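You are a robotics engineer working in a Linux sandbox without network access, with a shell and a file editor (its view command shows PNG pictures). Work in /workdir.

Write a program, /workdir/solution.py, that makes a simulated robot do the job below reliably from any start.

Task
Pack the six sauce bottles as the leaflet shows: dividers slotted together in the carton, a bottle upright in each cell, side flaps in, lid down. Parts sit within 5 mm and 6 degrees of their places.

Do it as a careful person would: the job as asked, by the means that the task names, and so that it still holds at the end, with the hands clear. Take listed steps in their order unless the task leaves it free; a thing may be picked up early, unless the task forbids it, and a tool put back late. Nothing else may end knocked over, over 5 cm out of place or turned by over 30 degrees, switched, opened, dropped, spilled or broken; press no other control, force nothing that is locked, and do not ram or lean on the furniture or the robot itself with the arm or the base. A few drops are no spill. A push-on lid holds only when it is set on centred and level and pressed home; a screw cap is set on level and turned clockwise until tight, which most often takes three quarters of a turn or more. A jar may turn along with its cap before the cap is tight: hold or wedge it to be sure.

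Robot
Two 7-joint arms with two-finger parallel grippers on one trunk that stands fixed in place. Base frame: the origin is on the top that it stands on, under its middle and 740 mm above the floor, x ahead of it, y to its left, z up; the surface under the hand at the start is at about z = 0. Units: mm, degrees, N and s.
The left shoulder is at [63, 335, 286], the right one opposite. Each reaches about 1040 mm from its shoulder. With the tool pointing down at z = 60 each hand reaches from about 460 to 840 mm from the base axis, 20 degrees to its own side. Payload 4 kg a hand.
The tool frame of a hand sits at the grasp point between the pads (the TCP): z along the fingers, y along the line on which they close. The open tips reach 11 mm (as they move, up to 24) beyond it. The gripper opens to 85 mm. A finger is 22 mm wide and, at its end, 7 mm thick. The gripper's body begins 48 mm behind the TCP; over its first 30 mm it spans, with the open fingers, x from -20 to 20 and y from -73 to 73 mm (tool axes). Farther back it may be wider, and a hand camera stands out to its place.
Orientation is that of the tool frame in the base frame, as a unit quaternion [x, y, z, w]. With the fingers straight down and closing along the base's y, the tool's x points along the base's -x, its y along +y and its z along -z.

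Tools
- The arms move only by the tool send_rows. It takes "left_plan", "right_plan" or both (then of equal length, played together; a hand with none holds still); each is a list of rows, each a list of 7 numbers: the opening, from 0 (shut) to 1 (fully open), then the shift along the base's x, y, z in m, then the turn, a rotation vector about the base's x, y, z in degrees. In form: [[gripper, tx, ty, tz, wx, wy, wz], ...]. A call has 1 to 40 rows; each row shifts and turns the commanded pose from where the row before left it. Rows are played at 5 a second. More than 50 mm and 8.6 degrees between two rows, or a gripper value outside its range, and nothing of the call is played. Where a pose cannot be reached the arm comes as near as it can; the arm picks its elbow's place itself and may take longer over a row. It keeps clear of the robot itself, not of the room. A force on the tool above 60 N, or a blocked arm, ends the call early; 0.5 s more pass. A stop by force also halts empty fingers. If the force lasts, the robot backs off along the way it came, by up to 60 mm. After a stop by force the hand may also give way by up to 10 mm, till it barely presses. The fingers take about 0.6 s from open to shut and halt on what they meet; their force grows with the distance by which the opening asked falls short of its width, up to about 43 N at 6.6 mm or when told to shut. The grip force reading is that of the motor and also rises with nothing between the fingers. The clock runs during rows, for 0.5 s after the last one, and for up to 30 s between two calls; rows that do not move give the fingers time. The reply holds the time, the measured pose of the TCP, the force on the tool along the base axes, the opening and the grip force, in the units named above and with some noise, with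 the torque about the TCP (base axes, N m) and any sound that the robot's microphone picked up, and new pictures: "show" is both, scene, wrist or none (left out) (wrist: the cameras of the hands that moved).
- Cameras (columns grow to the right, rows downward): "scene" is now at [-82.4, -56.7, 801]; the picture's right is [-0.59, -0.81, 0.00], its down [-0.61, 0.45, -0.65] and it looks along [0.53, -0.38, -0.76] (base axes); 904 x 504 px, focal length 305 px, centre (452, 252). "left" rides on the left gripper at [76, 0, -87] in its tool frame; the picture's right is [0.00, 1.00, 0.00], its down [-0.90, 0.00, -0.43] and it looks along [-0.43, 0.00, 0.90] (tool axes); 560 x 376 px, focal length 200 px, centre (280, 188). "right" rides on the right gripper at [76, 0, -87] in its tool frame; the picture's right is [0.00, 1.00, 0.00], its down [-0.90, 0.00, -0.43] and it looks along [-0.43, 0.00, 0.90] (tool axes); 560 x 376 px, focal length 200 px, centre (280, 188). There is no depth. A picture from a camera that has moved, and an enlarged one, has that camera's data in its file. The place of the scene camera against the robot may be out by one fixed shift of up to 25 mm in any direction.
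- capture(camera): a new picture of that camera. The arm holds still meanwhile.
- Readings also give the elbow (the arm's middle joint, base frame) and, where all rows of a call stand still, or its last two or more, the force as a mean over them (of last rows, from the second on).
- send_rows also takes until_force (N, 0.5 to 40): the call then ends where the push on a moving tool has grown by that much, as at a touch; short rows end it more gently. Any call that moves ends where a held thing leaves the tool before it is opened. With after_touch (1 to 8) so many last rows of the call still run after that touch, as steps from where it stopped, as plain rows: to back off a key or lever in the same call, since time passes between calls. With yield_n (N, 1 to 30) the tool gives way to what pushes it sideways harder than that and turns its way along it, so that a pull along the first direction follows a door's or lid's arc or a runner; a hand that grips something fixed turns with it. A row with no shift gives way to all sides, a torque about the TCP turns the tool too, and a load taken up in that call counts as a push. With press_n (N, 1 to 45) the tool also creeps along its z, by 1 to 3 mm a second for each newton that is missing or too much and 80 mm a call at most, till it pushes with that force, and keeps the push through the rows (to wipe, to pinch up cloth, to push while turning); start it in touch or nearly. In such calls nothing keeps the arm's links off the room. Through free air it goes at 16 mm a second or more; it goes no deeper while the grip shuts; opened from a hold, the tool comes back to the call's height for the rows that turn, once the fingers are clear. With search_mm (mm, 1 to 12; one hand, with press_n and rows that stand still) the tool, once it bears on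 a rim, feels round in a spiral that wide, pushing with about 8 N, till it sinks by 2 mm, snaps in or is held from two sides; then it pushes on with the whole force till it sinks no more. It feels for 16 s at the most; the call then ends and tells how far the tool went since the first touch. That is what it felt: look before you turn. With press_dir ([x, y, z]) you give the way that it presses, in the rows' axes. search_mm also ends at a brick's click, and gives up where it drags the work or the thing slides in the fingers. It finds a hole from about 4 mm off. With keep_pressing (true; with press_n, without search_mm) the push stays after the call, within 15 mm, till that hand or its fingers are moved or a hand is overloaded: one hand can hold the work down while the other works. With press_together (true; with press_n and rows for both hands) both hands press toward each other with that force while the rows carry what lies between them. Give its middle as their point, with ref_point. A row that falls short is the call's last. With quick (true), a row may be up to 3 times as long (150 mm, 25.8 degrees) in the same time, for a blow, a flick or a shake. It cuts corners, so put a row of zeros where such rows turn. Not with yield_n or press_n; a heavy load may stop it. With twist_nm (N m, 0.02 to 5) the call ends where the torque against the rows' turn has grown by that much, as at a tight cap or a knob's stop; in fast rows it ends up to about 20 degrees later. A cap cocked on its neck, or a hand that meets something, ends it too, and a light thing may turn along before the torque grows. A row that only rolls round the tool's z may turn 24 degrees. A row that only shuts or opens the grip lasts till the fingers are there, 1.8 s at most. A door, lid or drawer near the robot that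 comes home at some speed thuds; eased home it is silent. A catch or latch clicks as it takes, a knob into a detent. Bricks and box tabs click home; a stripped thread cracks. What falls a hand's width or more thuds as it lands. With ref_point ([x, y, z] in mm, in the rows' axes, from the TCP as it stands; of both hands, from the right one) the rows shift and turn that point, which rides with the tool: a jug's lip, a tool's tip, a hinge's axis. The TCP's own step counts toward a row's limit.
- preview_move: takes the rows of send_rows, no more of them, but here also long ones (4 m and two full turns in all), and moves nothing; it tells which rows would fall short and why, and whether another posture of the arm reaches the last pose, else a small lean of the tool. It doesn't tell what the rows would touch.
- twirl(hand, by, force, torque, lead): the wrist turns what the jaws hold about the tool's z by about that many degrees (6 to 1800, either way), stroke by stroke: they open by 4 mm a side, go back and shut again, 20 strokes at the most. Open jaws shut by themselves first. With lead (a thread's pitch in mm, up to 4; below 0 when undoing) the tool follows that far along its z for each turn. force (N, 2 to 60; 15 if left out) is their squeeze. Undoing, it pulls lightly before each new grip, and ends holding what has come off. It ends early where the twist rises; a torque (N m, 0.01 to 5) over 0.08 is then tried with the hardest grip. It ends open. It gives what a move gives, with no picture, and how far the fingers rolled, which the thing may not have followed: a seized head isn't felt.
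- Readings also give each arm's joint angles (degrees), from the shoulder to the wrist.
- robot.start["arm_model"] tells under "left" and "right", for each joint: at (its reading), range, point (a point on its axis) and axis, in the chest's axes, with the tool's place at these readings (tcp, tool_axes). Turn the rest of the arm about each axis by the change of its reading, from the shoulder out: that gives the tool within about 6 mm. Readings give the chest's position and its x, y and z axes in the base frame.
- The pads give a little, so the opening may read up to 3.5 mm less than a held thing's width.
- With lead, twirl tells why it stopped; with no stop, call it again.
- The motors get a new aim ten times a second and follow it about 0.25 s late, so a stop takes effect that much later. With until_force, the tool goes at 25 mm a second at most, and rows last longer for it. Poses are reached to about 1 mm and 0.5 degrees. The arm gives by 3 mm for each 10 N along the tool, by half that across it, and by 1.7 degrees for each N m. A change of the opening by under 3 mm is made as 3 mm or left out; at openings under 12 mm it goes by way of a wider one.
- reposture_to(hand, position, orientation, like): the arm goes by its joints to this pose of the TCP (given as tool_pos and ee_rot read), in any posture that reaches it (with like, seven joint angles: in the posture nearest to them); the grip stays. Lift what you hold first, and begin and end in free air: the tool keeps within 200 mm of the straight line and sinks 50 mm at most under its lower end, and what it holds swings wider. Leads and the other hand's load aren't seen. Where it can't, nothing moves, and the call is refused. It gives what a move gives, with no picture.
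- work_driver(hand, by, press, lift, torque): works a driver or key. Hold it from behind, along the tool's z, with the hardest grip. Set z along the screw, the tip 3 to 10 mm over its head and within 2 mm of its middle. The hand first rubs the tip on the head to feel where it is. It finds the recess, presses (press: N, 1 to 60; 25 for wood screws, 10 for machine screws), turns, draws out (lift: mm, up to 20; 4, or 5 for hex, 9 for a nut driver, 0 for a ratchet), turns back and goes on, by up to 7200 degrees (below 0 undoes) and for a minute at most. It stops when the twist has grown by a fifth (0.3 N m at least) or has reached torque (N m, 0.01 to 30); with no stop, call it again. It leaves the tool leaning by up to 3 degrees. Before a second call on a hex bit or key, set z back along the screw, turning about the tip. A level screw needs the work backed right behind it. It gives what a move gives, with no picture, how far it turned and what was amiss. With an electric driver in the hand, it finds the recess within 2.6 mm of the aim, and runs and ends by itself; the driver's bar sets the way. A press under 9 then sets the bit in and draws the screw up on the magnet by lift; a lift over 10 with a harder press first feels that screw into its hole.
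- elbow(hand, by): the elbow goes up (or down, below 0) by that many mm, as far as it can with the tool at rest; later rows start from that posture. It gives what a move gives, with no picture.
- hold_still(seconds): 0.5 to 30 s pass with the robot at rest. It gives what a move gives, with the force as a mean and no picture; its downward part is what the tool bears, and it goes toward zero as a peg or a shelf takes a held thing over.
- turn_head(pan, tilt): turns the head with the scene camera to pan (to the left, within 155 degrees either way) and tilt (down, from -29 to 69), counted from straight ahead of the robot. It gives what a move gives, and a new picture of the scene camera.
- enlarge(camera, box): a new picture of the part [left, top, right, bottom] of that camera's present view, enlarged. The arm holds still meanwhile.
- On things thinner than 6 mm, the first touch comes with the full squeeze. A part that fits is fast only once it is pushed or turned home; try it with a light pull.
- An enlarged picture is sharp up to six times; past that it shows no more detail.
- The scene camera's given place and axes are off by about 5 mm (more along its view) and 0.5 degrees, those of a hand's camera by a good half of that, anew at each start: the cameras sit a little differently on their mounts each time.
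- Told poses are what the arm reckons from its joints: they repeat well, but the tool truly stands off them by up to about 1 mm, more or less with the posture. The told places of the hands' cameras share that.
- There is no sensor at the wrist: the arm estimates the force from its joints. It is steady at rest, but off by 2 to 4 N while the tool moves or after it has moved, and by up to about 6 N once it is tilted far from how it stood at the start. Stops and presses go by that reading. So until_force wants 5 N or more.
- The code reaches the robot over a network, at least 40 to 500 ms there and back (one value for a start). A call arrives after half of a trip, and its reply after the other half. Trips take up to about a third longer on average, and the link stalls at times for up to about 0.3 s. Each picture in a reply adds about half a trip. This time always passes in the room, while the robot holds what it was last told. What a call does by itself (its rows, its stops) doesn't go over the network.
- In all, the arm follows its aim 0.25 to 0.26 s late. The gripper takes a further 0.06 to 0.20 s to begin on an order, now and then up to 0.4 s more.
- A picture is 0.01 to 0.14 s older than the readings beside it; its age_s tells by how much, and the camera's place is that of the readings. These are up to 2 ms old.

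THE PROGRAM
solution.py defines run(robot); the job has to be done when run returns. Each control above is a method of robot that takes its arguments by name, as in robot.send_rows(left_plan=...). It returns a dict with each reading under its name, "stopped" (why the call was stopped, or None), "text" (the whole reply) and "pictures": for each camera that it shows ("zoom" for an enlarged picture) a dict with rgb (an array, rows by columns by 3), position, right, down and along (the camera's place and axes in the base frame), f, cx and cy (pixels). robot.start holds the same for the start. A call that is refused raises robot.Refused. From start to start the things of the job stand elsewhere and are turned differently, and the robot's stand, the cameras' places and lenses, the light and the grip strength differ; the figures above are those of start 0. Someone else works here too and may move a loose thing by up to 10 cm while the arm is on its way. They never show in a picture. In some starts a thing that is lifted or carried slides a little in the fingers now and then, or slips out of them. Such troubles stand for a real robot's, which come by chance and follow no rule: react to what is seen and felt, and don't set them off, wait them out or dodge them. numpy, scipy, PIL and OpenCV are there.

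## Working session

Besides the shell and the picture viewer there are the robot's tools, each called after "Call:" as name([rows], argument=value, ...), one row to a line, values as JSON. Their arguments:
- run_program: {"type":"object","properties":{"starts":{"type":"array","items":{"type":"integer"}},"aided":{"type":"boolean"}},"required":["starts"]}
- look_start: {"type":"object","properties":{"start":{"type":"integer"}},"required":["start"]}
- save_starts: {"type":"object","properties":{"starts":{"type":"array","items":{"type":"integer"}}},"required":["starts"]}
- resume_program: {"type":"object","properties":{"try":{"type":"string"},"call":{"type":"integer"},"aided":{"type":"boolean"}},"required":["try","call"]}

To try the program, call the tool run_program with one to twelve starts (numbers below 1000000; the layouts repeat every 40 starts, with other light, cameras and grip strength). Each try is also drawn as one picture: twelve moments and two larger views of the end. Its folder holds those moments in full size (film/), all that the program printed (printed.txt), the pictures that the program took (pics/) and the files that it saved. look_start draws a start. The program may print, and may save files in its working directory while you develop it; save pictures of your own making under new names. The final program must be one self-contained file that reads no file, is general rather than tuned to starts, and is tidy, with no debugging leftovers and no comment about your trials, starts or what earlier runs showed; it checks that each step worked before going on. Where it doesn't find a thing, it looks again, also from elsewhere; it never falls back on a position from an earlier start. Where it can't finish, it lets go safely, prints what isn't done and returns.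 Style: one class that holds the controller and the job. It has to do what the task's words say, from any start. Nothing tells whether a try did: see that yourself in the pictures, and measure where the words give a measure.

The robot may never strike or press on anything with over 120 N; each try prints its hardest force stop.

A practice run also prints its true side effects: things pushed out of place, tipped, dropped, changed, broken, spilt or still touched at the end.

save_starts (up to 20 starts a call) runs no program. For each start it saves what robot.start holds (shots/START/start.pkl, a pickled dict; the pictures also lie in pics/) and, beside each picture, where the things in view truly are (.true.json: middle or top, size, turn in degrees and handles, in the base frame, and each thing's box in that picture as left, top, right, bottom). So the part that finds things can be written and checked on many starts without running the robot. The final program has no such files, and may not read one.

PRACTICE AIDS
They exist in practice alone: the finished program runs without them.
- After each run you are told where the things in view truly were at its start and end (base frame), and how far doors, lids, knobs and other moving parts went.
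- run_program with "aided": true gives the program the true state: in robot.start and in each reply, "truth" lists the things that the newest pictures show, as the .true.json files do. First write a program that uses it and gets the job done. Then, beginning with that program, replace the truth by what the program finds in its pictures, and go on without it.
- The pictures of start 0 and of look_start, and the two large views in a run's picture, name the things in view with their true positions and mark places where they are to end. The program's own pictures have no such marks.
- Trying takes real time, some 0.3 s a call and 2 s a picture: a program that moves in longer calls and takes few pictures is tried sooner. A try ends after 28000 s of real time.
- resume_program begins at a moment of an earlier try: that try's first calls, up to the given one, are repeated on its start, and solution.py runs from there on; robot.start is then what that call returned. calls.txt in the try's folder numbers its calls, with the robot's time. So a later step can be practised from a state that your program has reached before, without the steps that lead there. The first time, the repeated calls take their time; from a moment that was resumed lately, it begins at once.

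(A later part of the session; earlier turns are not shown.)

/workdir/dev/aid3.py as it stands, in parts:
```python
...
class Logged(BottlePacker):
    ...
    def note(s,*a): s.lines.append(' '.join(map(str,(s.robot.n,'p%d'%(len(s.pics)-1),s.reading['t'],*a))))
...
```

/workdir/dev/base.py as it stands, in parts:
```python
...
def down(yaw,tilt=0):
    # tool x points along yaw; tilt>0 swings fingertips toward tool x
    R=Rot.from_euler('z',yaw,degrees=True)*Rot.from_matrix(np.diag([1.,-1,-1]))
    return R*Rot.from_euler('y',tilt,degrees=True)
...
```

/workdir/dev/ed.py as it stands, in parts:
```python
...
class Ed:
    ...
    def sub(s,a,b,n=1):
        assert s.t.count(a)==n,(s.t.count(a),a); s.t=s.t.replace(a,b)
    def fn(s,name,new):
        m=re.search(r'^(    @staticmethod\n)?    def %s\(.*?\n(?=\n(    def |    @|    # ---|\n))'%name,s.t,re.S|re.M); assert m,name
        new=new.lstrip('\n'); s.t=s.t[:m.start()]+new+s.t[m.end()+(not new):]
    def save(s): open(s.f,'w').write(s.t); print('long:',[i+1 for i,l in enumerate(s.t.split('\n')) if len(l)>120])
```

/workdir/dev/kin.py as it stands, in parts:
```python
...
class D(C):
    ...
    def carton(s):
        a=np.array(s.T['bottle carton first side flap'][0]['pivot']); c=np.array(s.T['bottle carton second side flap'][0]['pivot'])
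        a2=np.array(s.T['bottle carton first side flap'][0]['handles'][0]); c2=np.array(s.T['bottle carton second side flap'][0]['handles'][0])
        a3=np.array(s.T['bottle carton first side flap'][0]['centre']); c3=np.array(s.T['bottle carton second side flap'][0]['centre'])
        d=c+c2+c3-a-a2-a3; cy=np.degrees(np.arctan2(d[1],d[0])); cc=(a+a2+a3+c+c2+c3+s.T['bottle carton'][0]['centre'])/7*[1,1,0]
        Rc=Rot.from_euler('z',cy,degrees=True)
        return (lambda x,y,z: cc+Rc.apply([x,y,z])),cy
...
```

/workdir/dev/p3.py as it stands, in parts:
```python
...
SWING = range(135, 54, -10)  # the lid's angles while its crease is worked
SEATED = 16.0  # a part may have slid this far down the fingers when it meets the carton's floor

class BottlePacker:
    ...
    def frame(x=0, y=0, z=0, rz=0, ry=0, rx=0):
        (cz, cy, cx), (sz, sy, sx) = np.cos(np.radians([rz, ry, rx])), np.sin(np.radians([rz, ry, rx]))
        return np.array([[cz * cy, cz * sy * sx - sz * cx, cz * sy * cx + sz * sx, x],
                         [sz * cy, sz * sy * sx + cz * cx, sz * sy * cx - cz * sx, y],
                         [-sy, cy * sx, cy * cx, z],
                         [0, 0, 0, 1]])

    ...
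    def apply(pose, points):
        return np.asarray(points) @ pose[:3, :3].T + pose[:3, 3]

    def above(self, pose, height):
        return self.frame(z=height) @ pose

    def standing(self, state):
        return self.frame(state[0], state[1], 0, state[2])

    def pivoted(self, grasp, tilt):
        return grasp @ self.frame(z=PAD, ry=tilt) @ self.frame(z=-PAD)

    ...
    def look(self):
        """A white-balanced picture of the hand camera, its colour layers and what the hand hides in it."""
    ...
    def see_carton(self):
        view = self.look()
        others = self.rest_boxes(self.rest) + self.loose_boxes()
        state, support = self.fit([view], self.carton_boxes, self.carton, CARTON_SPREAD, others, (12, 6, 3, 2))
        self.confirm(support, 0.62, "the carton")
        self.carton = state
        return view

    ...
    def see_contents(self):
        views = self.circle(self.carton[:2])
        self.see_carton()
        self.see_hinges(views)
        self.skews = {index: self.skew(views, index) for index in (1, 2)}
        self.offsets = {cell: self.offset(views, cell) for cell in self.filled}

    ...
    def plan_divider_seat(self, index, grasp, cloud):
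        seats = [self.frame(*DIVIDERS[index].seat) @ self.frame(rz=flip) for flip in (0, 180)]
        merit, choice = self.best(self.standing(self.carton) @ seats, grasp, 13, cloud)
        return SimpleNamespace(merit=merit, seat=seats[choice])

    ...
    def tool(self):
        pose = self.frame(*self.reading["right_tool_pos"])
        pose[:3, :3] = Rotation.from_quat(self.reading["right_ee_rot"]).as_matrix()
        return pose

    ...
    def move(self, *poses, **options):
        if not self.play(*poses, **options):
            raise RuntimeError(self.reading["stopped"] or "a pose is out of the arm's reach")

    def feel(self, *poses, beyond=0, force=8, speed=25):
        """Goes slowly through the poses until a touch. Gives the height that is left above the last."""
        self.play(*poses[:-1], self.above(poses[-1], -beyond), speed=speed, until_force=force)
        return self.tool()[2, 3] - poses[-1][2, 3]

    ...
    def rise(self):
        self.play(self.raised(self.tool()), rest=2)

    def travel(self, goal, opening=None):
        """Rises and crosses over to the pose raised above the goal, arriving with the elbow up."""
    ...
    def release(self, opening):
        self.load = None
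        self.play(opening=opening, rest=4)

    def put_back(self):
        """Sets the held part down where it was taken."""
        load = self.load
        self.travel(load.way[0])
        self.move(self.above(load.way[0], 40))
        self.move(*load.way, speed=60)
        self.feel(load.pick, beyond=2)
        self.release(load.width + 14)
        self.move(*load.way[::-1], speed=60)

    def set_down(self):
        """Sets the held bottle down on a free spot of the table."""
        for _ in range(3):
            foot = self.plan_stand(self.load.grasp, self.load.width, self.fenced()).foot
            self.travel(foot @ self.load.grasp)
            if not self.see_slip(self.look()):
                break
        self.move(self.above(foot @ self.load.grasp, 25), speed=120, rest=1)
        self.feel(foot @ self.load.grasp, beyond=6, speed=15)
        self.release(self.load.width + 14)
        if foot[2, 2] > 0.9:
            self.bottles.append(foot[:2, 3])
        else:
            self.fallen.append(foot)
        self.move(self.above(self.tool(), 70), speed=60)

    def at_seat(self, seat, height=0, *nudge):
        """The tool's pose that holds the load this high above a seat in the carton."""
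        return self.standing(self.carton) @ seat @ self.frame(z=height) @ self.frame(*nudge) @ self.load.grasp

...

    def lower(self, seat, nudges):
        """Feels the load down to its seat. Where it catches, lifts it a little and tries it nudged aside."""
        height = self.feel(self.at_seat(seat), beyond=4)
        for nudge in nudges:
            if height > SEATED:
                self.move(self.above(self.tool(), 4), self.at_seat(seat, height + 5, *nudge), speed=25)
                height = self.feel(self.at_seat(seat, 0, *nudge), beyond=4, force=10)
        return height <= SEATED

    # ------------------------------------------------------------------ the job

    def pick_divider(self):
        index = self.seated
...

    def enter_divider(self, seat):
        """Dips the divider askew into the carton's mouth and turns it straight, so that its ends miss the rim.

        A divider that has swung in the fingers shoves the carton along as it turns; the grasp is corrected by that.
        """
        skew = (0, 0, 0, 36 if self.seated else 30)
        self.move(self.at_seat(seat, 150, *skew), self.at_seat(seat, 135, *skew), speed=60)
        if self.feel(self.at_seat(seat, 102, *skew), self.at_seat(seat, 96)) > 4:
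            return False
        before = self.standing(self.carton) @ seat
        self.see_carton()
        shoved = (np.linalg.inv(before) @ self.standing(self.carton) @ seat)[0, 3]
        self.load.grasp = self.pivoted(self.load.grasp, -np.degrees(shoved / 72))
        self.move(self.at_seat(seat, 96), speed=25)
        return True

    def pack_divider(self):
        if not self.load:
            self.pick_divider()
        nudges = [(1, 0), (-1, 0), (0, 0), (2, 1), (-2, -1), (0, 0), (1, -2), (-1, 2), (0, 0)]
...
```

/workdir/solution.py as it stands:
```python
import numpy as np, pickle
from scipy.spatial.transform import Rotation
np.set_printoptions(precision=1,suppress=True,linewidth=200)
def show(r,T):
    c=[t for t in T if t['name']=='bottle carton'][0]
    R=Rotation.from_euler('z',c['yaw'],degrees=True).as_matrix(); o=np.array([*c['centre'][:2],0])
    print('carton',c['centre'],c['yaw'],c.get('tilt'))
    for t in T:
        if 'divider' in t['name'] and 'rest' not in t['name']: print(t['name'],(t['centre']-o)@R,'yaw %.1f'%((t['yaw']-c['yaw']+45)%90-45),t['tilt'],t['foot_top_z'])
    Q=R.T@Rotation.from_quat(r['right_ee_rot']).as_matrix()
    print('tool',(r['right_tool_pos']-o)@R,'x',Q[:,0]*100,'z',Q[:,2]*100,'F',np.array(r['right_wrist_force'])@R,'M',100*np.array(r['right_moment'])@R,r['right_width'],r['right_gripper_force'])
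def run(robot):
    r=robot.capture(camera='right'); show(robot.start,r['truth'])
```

```bash
cd /workdir; python3 - <<'EOF'
from PIL import Image
fs=['046_start462/pics/125','046_start462/pics/128','046_start462/pics/131','046_start437/pics/091','046_start437/pics/094','046_start437/pics/097']
W=Image.new('RGB',(560*3,376*2))
for i,f in enumerate(fs): W.paste(Image.open(f'runs/{f}_right.png'),(560*(i%3),376*(i//3)))
W.save('dev/o.png')
EOF
grep -h "hover" runs/0[34]*_start*/log.txt | awk '$1<140' | grep -v "^$" | wc -l; for f in runs/0[34]*_start*/log.txt; do grep -m3 "hover" $f | sed "s|^|$(basename $(dirname $f)) |"; done | awk '{print}' | grep -v "tilt 0" | cut -c1-130 | head -70
```

```text
82
038_start215 72 p19 176.7 hover 8.2 inhand [ 1.   0.3 -3.9] tilt 4
038_start237 105 p27 240.3 hover 7.1 inhand [ 0.1  0.1 -0.9] tilt 2
040_start307 107 p28 275.0 hover 8.1 inhand [ 0.6 -0.3 -1.8] tilt 2
040_start312 103 p27 219.2 hover 7.9 inhand [ 1.1 -0.6 -2.2] tilt 3
040_start313 78 p21 176.7 hover 8.1 inhand [-0.2  0.5 -1.6] tilt 3
040_start319 106 p28 217.4 hover 8.0 inhand [ 2.  -0.1 -5.1] tilt 6
047_start437 76 p20 237.3 hover 7.7 inhand [ 0.8 -0.3 -3.1] tilt 4
047_start437 104 p27 292.5 hover 7.4 inhand [-1.8  0.  -6. ] tilt 6
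047_start462 79 p21 214.0 hover 7.6 inhand [ 1.4  0.1 -1.6] tilt 2
```

View /workdir/dev/o.png

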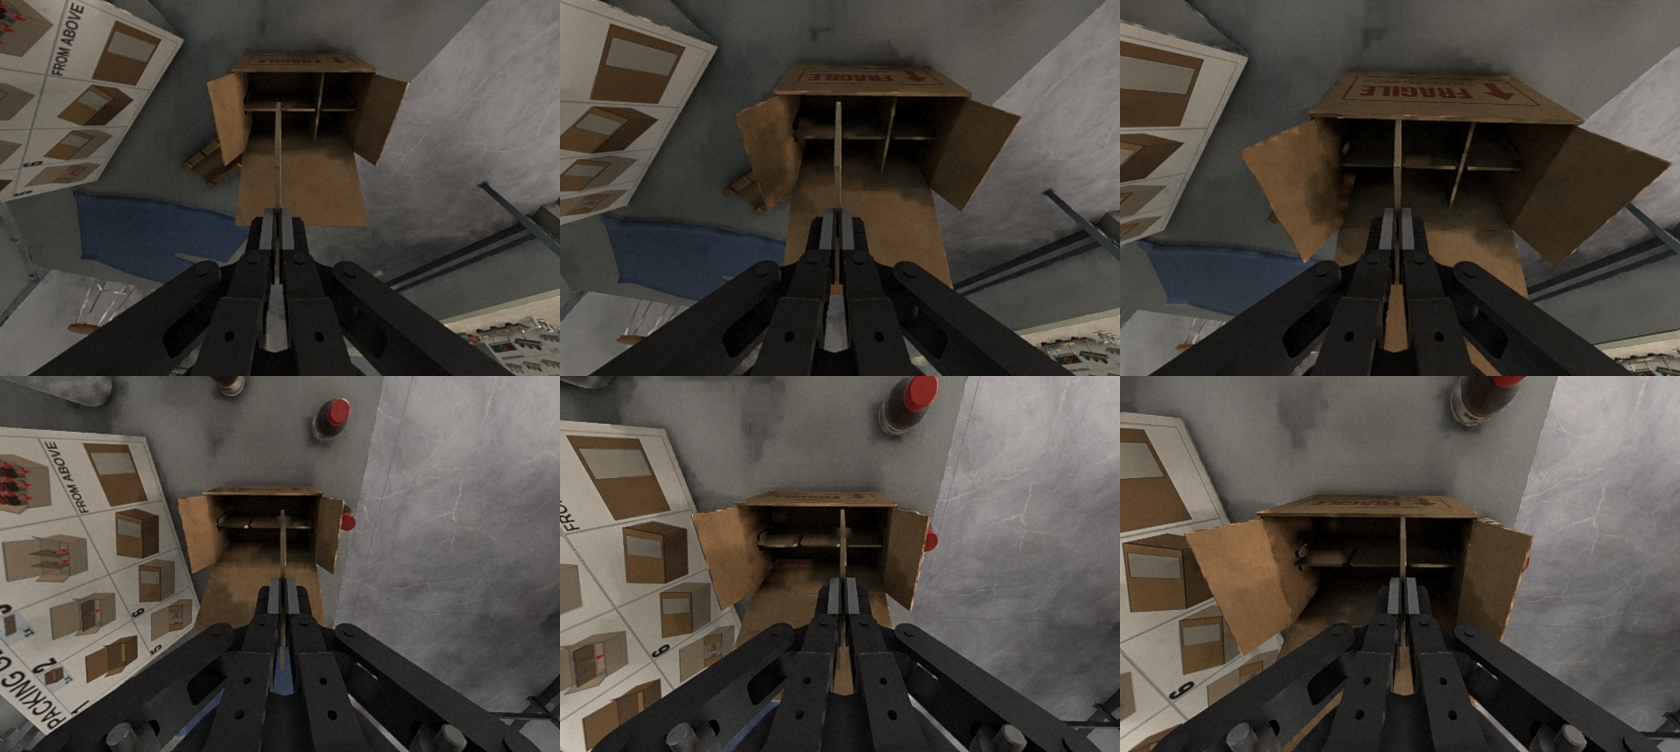

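```bash
cd /workdir; python3 - <<'EOF'
import glob,re
n=0
for f in sorted(glob.glob('runs/0[34]*_start*/log.txt')):
    L=open(f).read().split('\n'); on=False; out=[]
    for l in L:
        if 'TAKE' in l: on=' w 3 ' in l; n+=on; cur=[l] 
        elif on:
            cur.append(l)
            if 'feel' in l: out+=cur; cur=[]
            if 'OFFSETS' in l: on=False
    if out and f>'runs/038':
        print(f)
        for l in out[:16]: print('   ',l[:140])
print(n)
EOF
```

```text
runs/038_start206/log.txt
    68 p19 160.4 TAKE [ 452.5 -599.3] w 3 room 28 tilt 0
    78 p21 174.0 hover 8.3 inhand [ 0.2  0.5 -0. ] tilt 0
    81 p22 179.2 see_carton change [-0.2 -0.2 -0.1 -1.3  1.6 -1.2] err [-0.6 -1.7 -0.2 -1.6  4.1 -0.2] 0.85
    83 p22 183.7 feel 36.5 [ 0.7 -0.2] inhand [-0.3 -0.2 -0.5] tilt 0
    98 p26 203.1 TAKE [ 475.1 -560.7] w 3 room 19 tilt 0
    108 p28 220.1 hover 6.4 inhand [ 0.8 -0.7 -0.1] tilt 0
    113 p29 229.7 feel 37.0 [ 0.2 -0.6] inhand [ 0.4 -0.8  0.1] tilt 1
runs/038_start215/log.txt
    62 p17 160.8 TAKE [ 636.6 -385.9] w 3 room 30 tilt 0
    72 p19 176.7 hover 8.2 inhand [ 1.   0.3 -3.9] tilt 4
    77 p20 187.4 feel 46.3 [0.1 0.8] inhand [-1.4  0.1 -9.3] tilt 1
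    79 p20 191.8 feel 8.9 [0.5 0.3] inhand [-1.3 -0.6 -9. ] tilt 0
runs/038_start218/log.txt
    41 p12 118.8 TAKE [ 269.4 -392.8] w 3 room 30 tilt 8
    51 p14 137.5 hover 4.8 inhand [-0.7 -0.5 -5.1] tilt 0
    56 p15 148.8 feel 5.0 [0.7 0.1] inhand [-0.5  0.7 -5. ] tilt 0
runs/038_start237/log.txt
    38 p11 109.9 TAKE [ 374.1 -786.2] w 3 room 30 tilt 0
    48 p13 124.4 hover 6.3 inhand [ 0.3 -0.2  0. ] tilt 0
    53 p14 135.6 feel 4.2 [0.5 0.6] inhand [-0.4  0.5 -4.2] tilt 0
    95 p25 222.8 TAKE [ 342.5 -700.9] w 3 room 3 tilt 8
    105 p27 240.3 hover 7.1 inhand [ 0.1  0.1 -0.9] tilt 2
    110 p28 250.4 feel 38.1 [-0.  0.] inhand [ 0.2 -0.5 -1. ] tilt 1
runs/040_start300/log.txt
    68 p19 170.9 TAKE [ 243.1 -640.6] w 3 room 30 tilt 16
    78 p21 187.5 hover 5.2 inhand [  1.4   0.  -18.6] tilt 0
    83 p22 198.0 feel 19.3 [-0.1  0.5] inhand [  0.9   0.5 -19.4] tilt 0
    85 p22 200.1 feel 19.4 [ 0.6 -0. ] inhand [  0.7  -0.7 -19.3] tilt 0
    87 p22 202.2 feel 19.2 [-0.6 -0.6] inhand [  1.2   0.  -19.2] tilt 0
    89 p22 204.3 feel 19.2 [-0.1  0.2] inhand [  0.4  -0.5 -19.1] tilt 0
    91 p22 206.4 feel 19.0 [-0.1 -0.2] inhand [  0.8  -0.2 -19. ] tilt 0
    93 p22 208.5 feel 19.1 [0.  0.1] inhand [  1.3  -0.4 -19.1] tilt 0
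    95 p22 210.6 feel 19.1 [-0.2  0.3] inhand [  0.6  -0.7 -19.1] tilt 0
    97 p22 212.7 feel 19.1 [0.1 0.1] inhand [  1.1   0.1 -19. ] tilt 0
    99 p22 214.8 feel 19.2 [-0.   0.2] inhand [  1.   -0.6 -19.3] tilt 0
    101 p22 216.9 feel 18.9 [ 1.  -0.1] inhand [  0.2   0.  -18.8] tilt 1
    107 p24 222.5 hover 5.2 inhand [  1.2  -0.5 -18.3] tilt 0
    112 p25 232.7 feel 18.9 [0.1 0. ] inhand [  0.6  -0.2 -18.9] tilt 0
    114 p25 234.8 feel 18.6 [-0.6  0.3] inhand [  0.4  -0.  -18.6] tilt 0
    116 p25 236.9 feel 18.7 [ 0.5 -0.1] inhand [  1.1   0.4 -18.7] tilt 0
runs/040_start304/log.txt
    68 p19 171.2 TAKE [ 303.3 -742.3] w 3 room 30 tilt 0
    78 p21 186.8 hover 8.3 inhand [-1.7  0.5  0.2] tilt 0
    83 p22 197.4 feel 37.0 [0.6 0. ] inhand [-1.1 -0.3  0. ] tilt 1
runs/040_start309/log.txt
    62 p17 165.5 TAKE [ 373.1 -798.2] w 3 room 30 tilt 0
    70 p18 181.9 see_carton change [-0.  -0.5 -0.  -1.1 -1.5 -2. ] err [ 0.9 -1.7  0.1  1.5  2.  -1.5] 0.91
    72 p19 183.9 hover 7.7 inhand [-1.6 -0.   0.7] tilt 0
    75 p20 189.6 see_carton change [ 1.5 -0.5 -0.8 -0.   1.6  0.7] err [ 1.7 -0.6  0.2  1.5  3.7  1.8] 0.92
    77 p20 194.5 feel 36.7 [0.1 0.2] inhand [-1.3 -0.5  0.2] tilt 1
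    79 p20 197.0 feel 36.7 [ 0.1 -0.6] inhand [-0.3 -0.3  0.2] tilt 1
    91 p23 223.4 TAKE [ 365. -754.] w 3 room 8 tilt -8
    101 p25 243.1 hover 7.1 inhand [-1.   0.3  0. ] tilt 0
    106 p26 253.6 feel 38.0 [-0.  -0.6] inhand [ 0.8 -0.1 -1.2] tilt 1
runs/040_start312/log.txt
    93 p25 204.7 TAKE [ 363.8 -738.7] w 3 room 30 tilt 0
    103 p27 219.2 hover 7.9 inhand [ 1.1 -0.6 -2.2] tilt 3
    108 p28 230.6 feel 3.4 [ 0.5 -0.1] inhand [ 0.2 -1.3 -2.4] tilt 1
runs/040_start313/log.txt
    96 p26 205.1 TAKE [ 404.9 -612.8] w 3 room 30 tilt 0
    106 p28 218.7 hover 8.1 inhand [-0.5  0.4  0.4] tilt 0
    111 p29 228.3 feel 37.4 [-0.5  0.3] inhand [-0.1  0.7 -0.4] tilt 0
runs/040_start319/log.txt
    96 p26 203.0 TAKE [ 441.  -627.5] w 3 room 24 tilt 0
    106 p28 217.4 hover 8.0 inhand [ 2.  -0.1 -5.1] tilt 6
    109 p29 222.5 see_carton change [-1.1 -1.7 -5.   0.8  1.1  2.3] err [-0.9  0.7 -0.2  4.9  0.5  3. ] 0.92
    111 p29 228.6 feel 3.4 [0.9 0.7] inhand [-1.6  0.3 -3.5] tilt 0
runs/047_start437/log.txt
    37 p11 124.8 TAKE [ 374.5 -786.6] w 3 room 30 tilt 0
    47 p13 142.2 hover 6.4 inhand [-0.9  0.2 -0.3] tilt 0
    52 p14 155.1 feel 3.3 [-0.1  0.8] inhand [-0.6  0.  -3.3] tilt 0
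    94 p25 272.9 TAKE [ 342.8 -703.3] w 3 room 7 tilt 8
    104 p27 292.5 hover 7.4 inhand [-1.8  0.  -6. ] tilt 6
    107 p28 298.8 see_carton change [ 0.9  1.5 -6.  -0.1  2.3  1.1] err [ 0.5  0.2  0.4 -0.1  5.4  0.8] 0.92
    109 p28 304.5 feel 41.0 [0.1 0.4] inhand [ 0.8 -0.9 -2.8] tilt 1
    111 p28 307.5 feel 39.5 [-0.   0.1] inhand [ 1.3 -0.2 -2.7] tilt 1
67
```

```bash
cd /workdir; cat dev/chaos.py; cat dev/ed.py; cat dev/meas.py; sed -n 1,60p dev/contents.py
```

```text
class Clumsy(Logged):
    """Practice harness: lets go of some bottles in the air, to exercise the recovery."""
    drops=0
    def hover(s,plan):
        rng=np.random.default_rng(int(abs(s.carton[0])*1000)+s.drops)
        if s.load.width>9 and s.drops<2 and len(s.filled)>=(1,4)[s.drops] and not s.setbacks:
            s.drops+=1; goal=s.raised(s.at_seat(plan.seat))
            if rng.random()<.5: s.travel(s.frame(*rng.normal(0,25,2))@goal)
            else: s.rise(); s.play(s.frame(*(goal-s.tool())[:2,3]*rng.uniform(0,.4))@s.tool())
            s.note('DROP',s.tool()[:3,3]); s.release(50); raise RuntimeError('let go')
        return super().hover(plan)
Logged=Clumsy
import re
class Ed:
    def __init__(s,f): s.f=f; s.t=open(f).read()
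    def sub(s,a,b,n=1):
        assert s.t.count(a)==n,(s.t.count(a),a); s.t=s.t.replace(a,b)
    def fn(s,name,new):
        m=re.search(r'^(    @staticmethod\n)?    def %s\(.*?\n(?=\n(    def |    @|    # ---|\n))'%name,s.t,re.S|re.M); assert m,name
        new=new.lstrip('\n'); s.t=s.t[:m.start()]+new+s.t[m.end()+(not new):]
    def save(s): open(s.f,'w').write(s.t); print('long:',[i+1 for i,l in enumerate(s.t.split('\n')) if len(l)>120])
import numpy as np
CELLS=np.array([(-58,29),(58,29),(0,29),(-58,-29),(58,-29),(0,-29)])
def show(D):
  for s,(c,bs,ds) in D.items():
    a=np.radians(c[2]); R=np.array([[np.cos(a),-np.sin(a)],[np.sin(a),np.cos(a)]])
    o=['%.1f'%np.linalg.norm(CELLS-(np.array(b)-c[:2])@R,axis=1).min() for b in bs]
    d=['%.1fmm/%.0fdeg'%(np.linalg.norm(np.array([(0,0),(29,0),(-29,0)])-(np.array(x[:2])-c[:2])@R,axis=1).min(),(x[2]-c[2]+45)%90-45) for x in ds]
    print(s,'bottles',*o,'| dividers',*d)
if __name__=='__main__': show({
400:((353,-522,83),[(332,-463),(380,-526),(388,-467),(323,-520),(316,-575),(374,-583)],[(353,-522,83)]),
401:((341,-538,69),[(294,-582),(368,-548),(336,-474),(391,-494)],[]),
402:((312,-531,79),[(294,-469),(329,-594),(273,-581),(341,-538),(352,-481)],[]),
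403:((241,-503,93),[(208,-448),(271,-560),(270,-500),(215,-563)],[]),
404:((323,-416,100),[(342,-353),(285,-363),(351,-412),(304,-478),(362,-467),(294,-420)],[(319,-387,-171)]),
405:((459,-471,178),[(401,-499),(515,-501),(516,-444),(458,-501),(401,-442),(458,-442)],[]),
406:((383,-384,-101),[(423,-334),(402,-445),(367,-323),(354,-381),(343,-435)],[(388,-356,-10),(377,-412,-11)]),
407:((473,-495,28),[(511,-444),(487,-520),(408,-497),(459,-468),(434,-547),(537,-494)],[]),
408:((345,-456,22),[(387,-408),(356,-482),(410,-462),(302,-504),(280,-451)],[]),
409:((226,62,-11),[],[(225,62,169)]),
410:((265,-385,-99),[(304,-333),(286,-447),(294,-390),(236,-383),(230,-439)],[(261,-414,-8)]),
411:((318,-326,83),[(298,-265),(341,-388),(355,-272),(283,-379)],[(318,-327,-97),(315,-355,174),(321,-298,174)])})
import sys,glob,json,numpy as np,cv2
from scipy.spatial.transform import Rotation
import p3
END={400:(353,-522,83),401:(341,-538,69),402:(312,-531,79),403:(241,-503,93),404:(323,-416,100),405:(459,-471,178),406:(383,-384,-101),407:(473,-495,28),408:(345,-456,22),409:(226,62,-11),410:(265,-385,-99),411:(318,-326,83)}
class R:
    def capture(s,camera): return {'pictures':{'right':s.pic}}
def go(run,END):
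  tiles=[]
  for s,c in END.items():
    fs=sorted(glob.glob(f'/workdir/runs/{run}_start{s}/pics/*_right.png'),key=lambda f:int(f.split('/')[-1].split('_')[0]))[-14:-11]
    b=p3.BottlePacker.__new__(p3.BottlePacker); b.robot=R(); b.load=None; b.mount=np.zeros(6); views=[]
    for f in fs:
        p=json.load(open(f[:-3]+'json')); p['rgb']=cv2.imread(f)[...,::-1].copy(); b.robot.pic=p
        C=np.eye(4); C[:3]=np.transpose([p[k] for k in('right','down','along','position')])
        M=np.eye(4); M[:3]=np.transpose([[0,1,0],[-.903,0,-.43],[-.43,0,.903],[76,0,-87]]); T=C@np.linalg.inv(M)
        b.reading=dict(right_tool_pos=T[:3,3],right_ee_rot=Rotation.from_matrix(T[:3,:3]).as_quat(),right_width=34); views.append(b.look())
    b.carton,q=b.fit(views,b.carton_boxes,np.r_[c,112,118,118.],p3.CARTON_SPREAD,[],(12,8,4,2,2),True)
    print(s,'fit %.2f'%q,'bottles',*['%.1f'%np.linalg.norm(b.offset(views,k)) for k in p3.CELLS],'skews',b.skew(views,1),b.skew(views,2))
    k=1.6; g=np.mgrid[-100:100:1/k,-72:72:1/k,107:108].T[0]
    im=np.nan_to_num(b.sample(views[1],views[1].rgb,b.apply(b.standing(b.carton),g)))
    im=(255*(im/np.percentile(im,99.5)).clip(0,1)**.7).astype(np.uint8)[...,::-1].copy()
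    for x,y in p3.CELLS: cv2.circle(im,(int((x+100)*k),int((y+72)*k)),int((12.5+5)*k),(0,255,0),1)
    cv2.putText(im,str(s),(4,16),0,.6,(255,255,0),2); tiles.append(im)
  while len(tiles)%4: tiles.append(tiles[0]*0)
  cv2.imwrite(f'contents_{run}.png',np.vstack([np.hstack(tiles[i:i+4]) for i in range(0,len(tiles),4)]))
if __name__=='__main__': go('041',END)
```

```bash
cd /workdir/dev; python3 - <<'EOF'
from ed import Ed
e=Ed('p3.py')
e.sub("SEATED = 16.0  # a part may have slid this far down the fingers when it meets the carton's floor",
      "SLIDE = 25.0  # a held part may have slid this far down the fingers")
e.fn('lower','''
    def lower(self, seat, nudges):
        """Feels the load down to its seat. Where it catches, it is lifted and nudged; a nudge that frees it is kept."""
        height = self.feel(self.at_seat(seat), beyond=4)
        for nudge in nudges:
            if height > SLIDE:
                self.move(self.above(self.tool(), 4), self.at_seat(seat, height + 5, *nudge), speed=25)
                caught, height = height, self.feel(self.at_seat(seat, 0, *nudge), beyond=4, force=10)
                if height < caught - 8:
                    self.load.grasp = self.frame(*nudge) @ self.load.grasp
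        return height <= SLIDE
''')
e.fn('enter_divider','''
    def enter_divider(self, seat):
        """Dips the divider askew into the carton, so that its ends miss the rim, turns it and takes it halfway down.

        A divider that has swung in the fingers shoves the carton along as it turns; the grasp is corrected by that.
        One that still wedges between the walls is tilted till it goes on.
        """
        skew = (0, 0, 0, 36 if self.seated else 30)
        self.move(self.at_seat(seat, 150, *skew), self.at_seat(seat, 138, *skew), speed=60)
        if self.feel(self.at_seat(seat, 105, *skew), self.at_seat(seat, 100)) > 6:
            return False
        before = self.standing(self.carton) @ seat
        self.see_carton()
        shoved = (np.linalg.inv(before) @ self.standing(self.carton) @ seat)[0, 3]
        self.load.grasp = self.pivoted(self.load.grasp, -np.degrees(shoved / 72))
        self.move(self.at_seat(seat, 100), speed=25)
        tilts = [(0, 0, 0, 0, way * np.copysign(3, shoved)) for way in (-1, -1, 1, 1)]
        return self.lower(self.above(seat, 42), tilts + [(2, 0), (-2, 0)])
''')
e.sub("""        for _ in range(3):
            plan = self.plan_divider_seat(""","""        for _ in range(3):
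            plan = self.plan_divider_seat(""")
e.fn('put_back','''
    def put_back(self):
        """Sets the held part down where it was taken."""
        load = self.load
        way = [self.above(pose, SLIDE) for pose in load.way]
        self.travel(way[0])
        self.move(self.above(way[0], 20))
        self.move(*way, speed=60, rest=2)
        self.feel(load.pick, beyond=2)
        self.release(load.width + 14)
        self.move(*way[::-1], speed=60)
''')
e.save()
EOF
grep -n SEATED p3.py
cat > slid.py <<'EOF'


class Slid(Logged):
    """Practice harness: grips dividers off the planned place without the controller knowing."""
    BACK=False
    def take(s,foot,way,b,w):
        if w!=3 or s.setbacks: return super().take(foot,way,b,w)
        rng=np.random.default_rng(int(abs(s.carton[0])*1000)+s.seated)
        o,sl,th=rng.uniform(-7,7),rng.choice([4,17,18]),rng.choice([0,0,1])*rng.uniform(-5,5)
        g=np.linalg.inv(foot)@way[2]; E=foot@s.frame(o,0,sl)@s.pivoted(g,th)@np.linalg.inv(way[2])
        s.note('INJECT o %.1f slide %.1f swing %.1f'%(o,sl,th))
        super().take(foot,[s.frame(*(p-way[2])[:3,3])@E@way[2] for p in way],b,w)
        s.load.grasp=g; s.load.pick=way[2]; s.load.way=way[:2]
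        if s.BACK and s.seated:
            s.rise(); s.put_back(); s.rise(); s.look(); s.note('after put back',[(t['centre'],t['tilt']) for t in s.T['short divider']]); raise RuntimeError('test')
    def pick_bottle(s):
        s.see_contents(); c=s.T['bottle carton'][0]
        s.note('DIVIDERS',[(s.apply(np.linalg.inv(s.frame(*c['centre'][:2],0,c['yaw'])),t['centre']).round().tolist(),t['tilt']) for k in('long divider','short divider') for t in s.T[k]]); raise KeyboardInterrupt
    def run(s):
        try: super().run()
        except KeyboardInterrupt: pass
Logged=Slid
EOF
cat p3.py aid3.py slid.py > ../solution.py
```

```text
long: []
```

Call:
run_program(starts=[437,462,300,319], aided=true)

```text
start 437: the program ran to its end; ended at 484 s after 173 calls; force stops 0; side effects: none; picture: runs/052_start437/film.png
truly, at the start (base frame, mm): bottle carton middle [348.0, -581.0, 57.0], turned -178.0 degrees; long divider middle [374.0, -786.0, 50.0], turned -159.0 degrees; short divider middle [358.0, -744.0, 50.0], turned -159.0 degrees; short divider middle [343.0, -702.0, 50.0], turned -159.0 degrees; sauce bottle middle [500.0, -535.0, 52.0], turned -93.0 degrees; sauce bottle middle [300.0, -330.0, 52.0], turned 56.0 degrees; sauce bottle middle [154.0, -237.0, 52.0], turned 54.0 degrees; sauce bottle middle [194.0, -71.0, 52.0], turned -69.0 degrees; sauce bottle middle [462.0, -388.0, 52.0], turned -74.0 degrees; sauce bottle middle [365.0, -145.0, 52.0], turned -55.0 degrees; bottle carton second side flap middle [250.0, -584.0, 132.0], turned to 118.0 degrees (shut 0.0, open 170.0); bottle carton lid middle [350.0, -661.0, 169.0], turned to 112.0 degrees (shut 0.0, open 170.0); leaflet middle [74.0, -638.0, 133.0], turned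 97.0 degrees; bottle carton first side flap middle [445.0, -578.0, 132.0], turned to 118.0 degrees (shut 0.0, open 170.0); divider rest middle [358.0, -744.0, 12.0], turned 111.0 degrees; orange t-shirt middle [290.0, 136.0, 28.0], its own corners (two of the hem, then the upper outer ends) [[353.0, 118.0, 2.0], [324.0, 205.0, 2.0], [294.0, 232.0, 1.0], [334.0, 54.0, 1.0]], the middle of its top edge [190.0, 157.0, 2.0], 20% lying open
truly, at the end (base frame, mm): bottle carton middle [354.0, -557.0, 57.0], turned 171.0 degrees; long divider middle [355.0, -556.0, 45.0], turned 171.0 degrees; short divider middle [383.0, -561.0, 45.0], turned 81.0 degrees; short divider middle [326.0, -552.0, 45.0], turned 84.0 degrees; sauce bottle middle [500.0, -535.0, 52.0], turned -93.0 degrees; sauce bottle middle [300.0, -330.0, 52.0], turned 56.0 degrees; sauce bottle middle [154.0, -237.0, 52.0], turned 54.0 degrees; sauce bottle middle [194.0, -71.0, 52.0], turned -69.0 degrees; sauce bottle middle [462.0, -388.0, 52.0], turned -74.0 degrees; sauce bottle middle [365.0, -145.0, 52.0], turned -55.0 degrees; bottle carton lid middle [341.0, -636.0, 169.0], turned to 112.3 degrees (shut 0.0, open 170.0); bottle carton first side flap middle [444.0, -572.0, 135.0], turned to 100.9 degrees (shut 0.0, open 170.0); bottle carton second side flap middle [258.0, -541.0, 132.0], turned to 118.0 degrees (shut 0.0, open 170.0); leaflet middle [74.0, -638.0, 133.0], turned 97.0 degrees
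truly, parts that move: bottle carton second side flap turns from 0 (shut) to 170 (open) degrees: 118 at the start, 118 to 118 on the way, 118 at the end; bottle carton lid turns from 0 (shut) to 170 (open) degrees: 112 at the start, 112 to 112.3 on the way, 112.3 at the end; bottle carton first side flap turns from 0 (shut) to 170 (open) degrees: 118 at the start, 95.4 to 118 on the way, 100.9 at the end
Setback: a part slipped out of the fingers

start 462: the program ran to its end; ended at 377 s after 171 calls; force stops 0; side effects: none; picture: runs/052_start462/film.png
truly, at the start (base frame, mm): bottle carton middle [424.0, -504.0, 57.0], turned -149.0 degrees; long divider middle [343.0, -738.0, 50.0], turned 157.0 degrees; short divider middle [361.0, -697.0, 50.0], turned 157.0 degrees; short divider middle [378.0, -655.0, 50.0], turned 157.0 degrees; sauce bottle middle [380.0, -314.0, 52.0], turned 77.0 degrees; sauce bottle middle [483.0, -82.0, 52.0], turned -92.0 degrees; sauce bottle middle [493.0, -277.0, 52.0], turned -111.0 degrees; sauce bottle middle [416.0, -202.0, 52.0], turned -88.0 degrees; sauce bottle middle [260.0, -233.0, 52.0], turned -110.0 degrees; sauce bottle middle [175.0, -62.0, 52.0], turned -34.0 degrees; bottle carton second side flap middle [341.0, -554.0, 132.0], turned to 118.0 degrees (shut 0.0, open 170.0); bottle carton lid middle [465.0, -572.0, 169.0], turned to 112.0 degrees (shut 0.0, open 170.0); bottle carton first side flap middle [508.0, -453.0, 132.0], turned to 118.0 degrees (shut 0.0, open 170.0); divider rest middle [361.0, -697.0, 12.0], turned 67.0 degrees; leaflet middle [89.0, -683.0, 133.0], turned 73.0 degrees
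truly, at the end (base frame, mm): bottle carton middle [418.0, -502.0, 57.0], turned -146.0 degrees; long divider middle [419.0, -501.0, 45.0], turned -146.0 degrees; short divider middle [443.0, -485.0, 45.0], turned -55.0 degrees; short divider middle [396.0, -517.0, 45.0], turned -56.0 degrees; sauce bottle middle [380.0, -314.0, 52.0], turned 77.0 degrees; sauce bottle middle [483.0, -82.0, 52.0], turned -92.0 degrees; sauce bottle middle [493.0, -277.0, 52.0], turned -111.0 degrees; sauce bottle middle [416.0, -202.0, 52.0], turned -88.0 degrees; sauce bottle middle [260.0, -233.0, 52.0], turned -110.0 degrees; sauce bottle middle [175.0, -62.0, 52.0], turned -34.0 degrees; bottle carton lid middle [464.0, -568.0, 169.0], turned to 112.2 degrees (shut 0.0, open 170.0); bottle carton second side flap middle [343.0, -553.0, 135.0], turned to 100.3 degrees (shut 0.0, open 170.0); bottle carton first side flap middle [499.0, -446.0, 132.0], turned to 118.1 degrees (shut 0.0, open 170.0); divider rest middle [361.0, -697.0, 12.0], turned 67.0 degrees; leaflet middle [89.0, -683.0, 133.0], turned 73.0 degrees
truly, parts that move: bottle carton second side flap turns from 0 (shut) to 170 (open) degrees: 118 at the start, 95.3 to 118 on the way, 100.3 at the end; bottle carton lid turns from 0 (shut) to 170 (open) degrees: 112 at the start, 112 to 112.4 on the way, 112.2 at the end; bottle carton first side flap turns from 0 (shut) to 170 (open) degrees: 118 at the start, 118 to 118.1 on the way, 118.1 at the end

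start 300: the program ran to its end; ended at 303 s after 146 calls; force stops 0; side effects: none; picture: runs/052_start300/film.png
truly, at the start (base frame, mm): bottle carton middle [243.0, -345.0, 57.0], turned -88.0 degrees; long divider middle [268.0, -678.0, 50.0], turned -146.0 degrees; short divider middle [242.0, -641.0, 50.0], turned -146.0 degrees; short divider middle [217.0, -603.0, 50.0], turned -146.0 degrees; sauce bottle middle [330.0, -485.0, 52.0], turned -73.0 degrees; sauce bottle middle [249.0, -135.0, 52.0], turned 161.0 degrees; sauce bottle middle [356.0, -154.0, 52.0], turned 107.0 degrees; sauce bottle middle [286.0, -20.0, 52.0], turned 164.0 degrees; sauce bottle middle [437.0, -284.0, 52.0], turned -8.0 degrees; sauce bottle middle [112.0, -151.0, 52.0], turned -48.0 degrees; leaflet middle [23.0, -624.0, 133.0], turned 87.0 degrees; divider rest middle [242.0, -641.0, 12.0], turned 124.0 degrees; bottle carton second side flap middle [246.0, -442.0, 132.0], turned to 118.0 degrees (shut 0.0, open 170.0); bottle carton first side flap middle [240.0, -248.0, 132.0], turned to 118.0 degrees (shut 0.0, open 170.0); bottle carton lid middle [323.0, -343.0, 169.0], turned to 112.0 degrees (shut 0.0, open 170.0)
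truly, at the end (base frame, mm): bottle carton middle [250.0, -346.0, 57.0], turned -87.0 degrees; long divider middle [250.0, -345.0, 45.0], turned 93.0 degrees; short divider middle [248.0, -317.0, 45.0], turned 3.0 degrees; short divider middle [252.0, -374.0, 45.0], turned 0.0 degrees; sauce bottle middle [330.0, -485.0, 52.0], turned -73.0 degrees; sauce bottle middle [249.0, -135.0, 52.0], turned 161.0 degrees; sauce bottle middle [356.0, -154.0, 52.0], turned 107.0 degrees; sauce bottle middle [286.0, -20.0, 52.0], turned 164.0 degrees; sauce bottle middle [437.0, -284.0, 52.0], turned -8.0 degrees; sauce bottle middle [112.0, -151.0, 52.0], turned -48.0 degrees; bottle carton lid middle [317.0, -343.0, 173.0], turned to 98.2 degrees (shut 0.0, open 170.0); bottle carton second side flap middle [255.0, -443.0, 132.0], turned to 118.0 degrees (shut 0.0, open 170.0); bottle carton first side flap middle [246.0, -249.0, 132.0], turned to 118.0 degrees (shut 0.0, open 170.0); divider rest middle [242.0, -641.0, 12.0], turned 124.0 degrees; leaflet middle [23.0, -624.0, 133.0], turned 87.0 degrees
truly, parts that move: bottle carton second side flap turns from 0 (shut) to 170 (open) degrees: 118 at the start, 118 to 118 on the way, 118 at the end; bottle carton first side flap turns from 0 (shut) to 170 (open) degrees: 118 at the start, 118 to 118 on the way, 118 at the end; bottle carton lid turns from 0 (shut) to 170 (open) degrees: 112 at the start, 98.2 to 112.1 on the way, 98.2 at the end

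start 319: the program ran to its end; ended at 1311 s after 406 calls; force stops 0; side effects: none; picture: runs/052_start319/film.png
truly, at the start (base frame, mm): bottle carton middle [449.0, -488.0, 57.0], turned 3.0 degrees; long divider middle [450.0, -717.0, 50.0], turned -174.0 degrees; short divider middle [446.0, -672.0, 50.0], turned -174.0 degrees; short divider middle [441.0, -627.0, 50.0], turned -174.0 degrees; sauce bottle middle [511.0, -280.0, 52.0], turned 163.0 degrees; sauce bottle middle [271.0, -265.0, 52.0], turned -116.0 degrees; sauce bottle middle [396.0, -333.0, 52.0], turned -28.0 degrees; sauce bottle middle [170.0, -301.0, 52.0], turned -143.0 degrees; sauce bottle middle [489.0, -367.0, 52.0], turned -122.0 degrees; sauce bottle middle [482.0, -178.0, 52.0], turned 169.0 degrees; bottle carton first side flap middle [352.0, -492.0, 132.0], turned to 118.0 degrees (shut 0.0, open 170.0); bottle carton lid middle [446.0, -408.0, 169.0], turned to 112.0 degrees (shut 0.0, open 170.0); bottle carton second side flap middle [547.0, -483.0, 132.0], turned to 118.0 degrees (shut 0.0, open 170.0); divider rest middle [446.0, -672.0, 12.0], turned 96.0 degrees; orange t-shirt middle [340.0, 186.0, 28.0], its own corners (two of the hem, then the upper outer ends) [[403.0, 168.0, 2.0], [374.0, 255.0, 2.0], [344.0, 282.0, 1.0], [384.0, 104.0, 1.0]], the middle of its top edge [240.0, 207.0, 2.0], 20% lying open; leaflet middle [87.0, -653.0, 133.0], turned 107.0 degrees
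truly, at the end (base frame, mm): bottle carton middle [449.0, -488.0, 57.0], turned 3.0 degrees; long divider middle [432.0, -717.0, 26.0], turned -174.0 degrees; short divider middle [445.0, -668.0, 50.0], turned -175.0 degrees; short divider middle [441.0, -627.0, 50.0], turned -175.0 degrees; sauce bottle middle [511.0, -280.0, 52.0], turned 163.0 degrees; sauce bottle middle [271.0, -265.0, 52.0], turned -116.0 degrees; sauce bottle middle [396.0, -333.0, 52.0], turned -28.0 degrees; sauce bottle middle [170.0, -301.0, 52.0], turned -143.0 degrees; sauce bottle middle [489.0, -367.0, 52.0], turned -122.0 degrees; sauce bottle middle [482.0, -178.0, 52.0], turned 169.0 degrees; bottle carton lid middle [446.0, -408.0, 169.0], turned to 112.0 degrees (shut 0.0, open 170.0); bottle carton first side flap middle [352.0, -492.0, 132.0], turned to 118.0 degrees (shut 0.0, open 170.0); bottle carton second side flap middle [547.0, -483.0, 132.0], turned to 118.0 degrees (shut 0.0, open 170.0)
truly, parts that move: bottle carton first side flap turns from 0 (shut) to 170 (open) degrees: 118 at the start, 118 to 118 on the way, 118 at the end; bottle carton lid turns from 0 (shut) to 170 (open) degrees: 112 at the start, 112 to 112 on the way, 112 at the end; bottle carton second side flap turns from 0 (shut) to 170 (open) degrees: 118 at the start, 118 to 118 on the way, 118 at the end
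Setback: a part slipped out of the fingers
Setback: the rest is not where it was
Setback: the fingers missed a part
Setback: the rest is not where it was
Setback: the next divider is nowhere to be seen
Setback: the next divider is nowhere to be seen
Setback: the next divider is nowhere to be seen
Not done: divider 1, divider 2, divider 3, bottle 1, bottle 2, bottle 3, bottle 4, bottle 5, bottle 6, centring the bottles, working the lid's crease, first side flap, second side flap, lid
```

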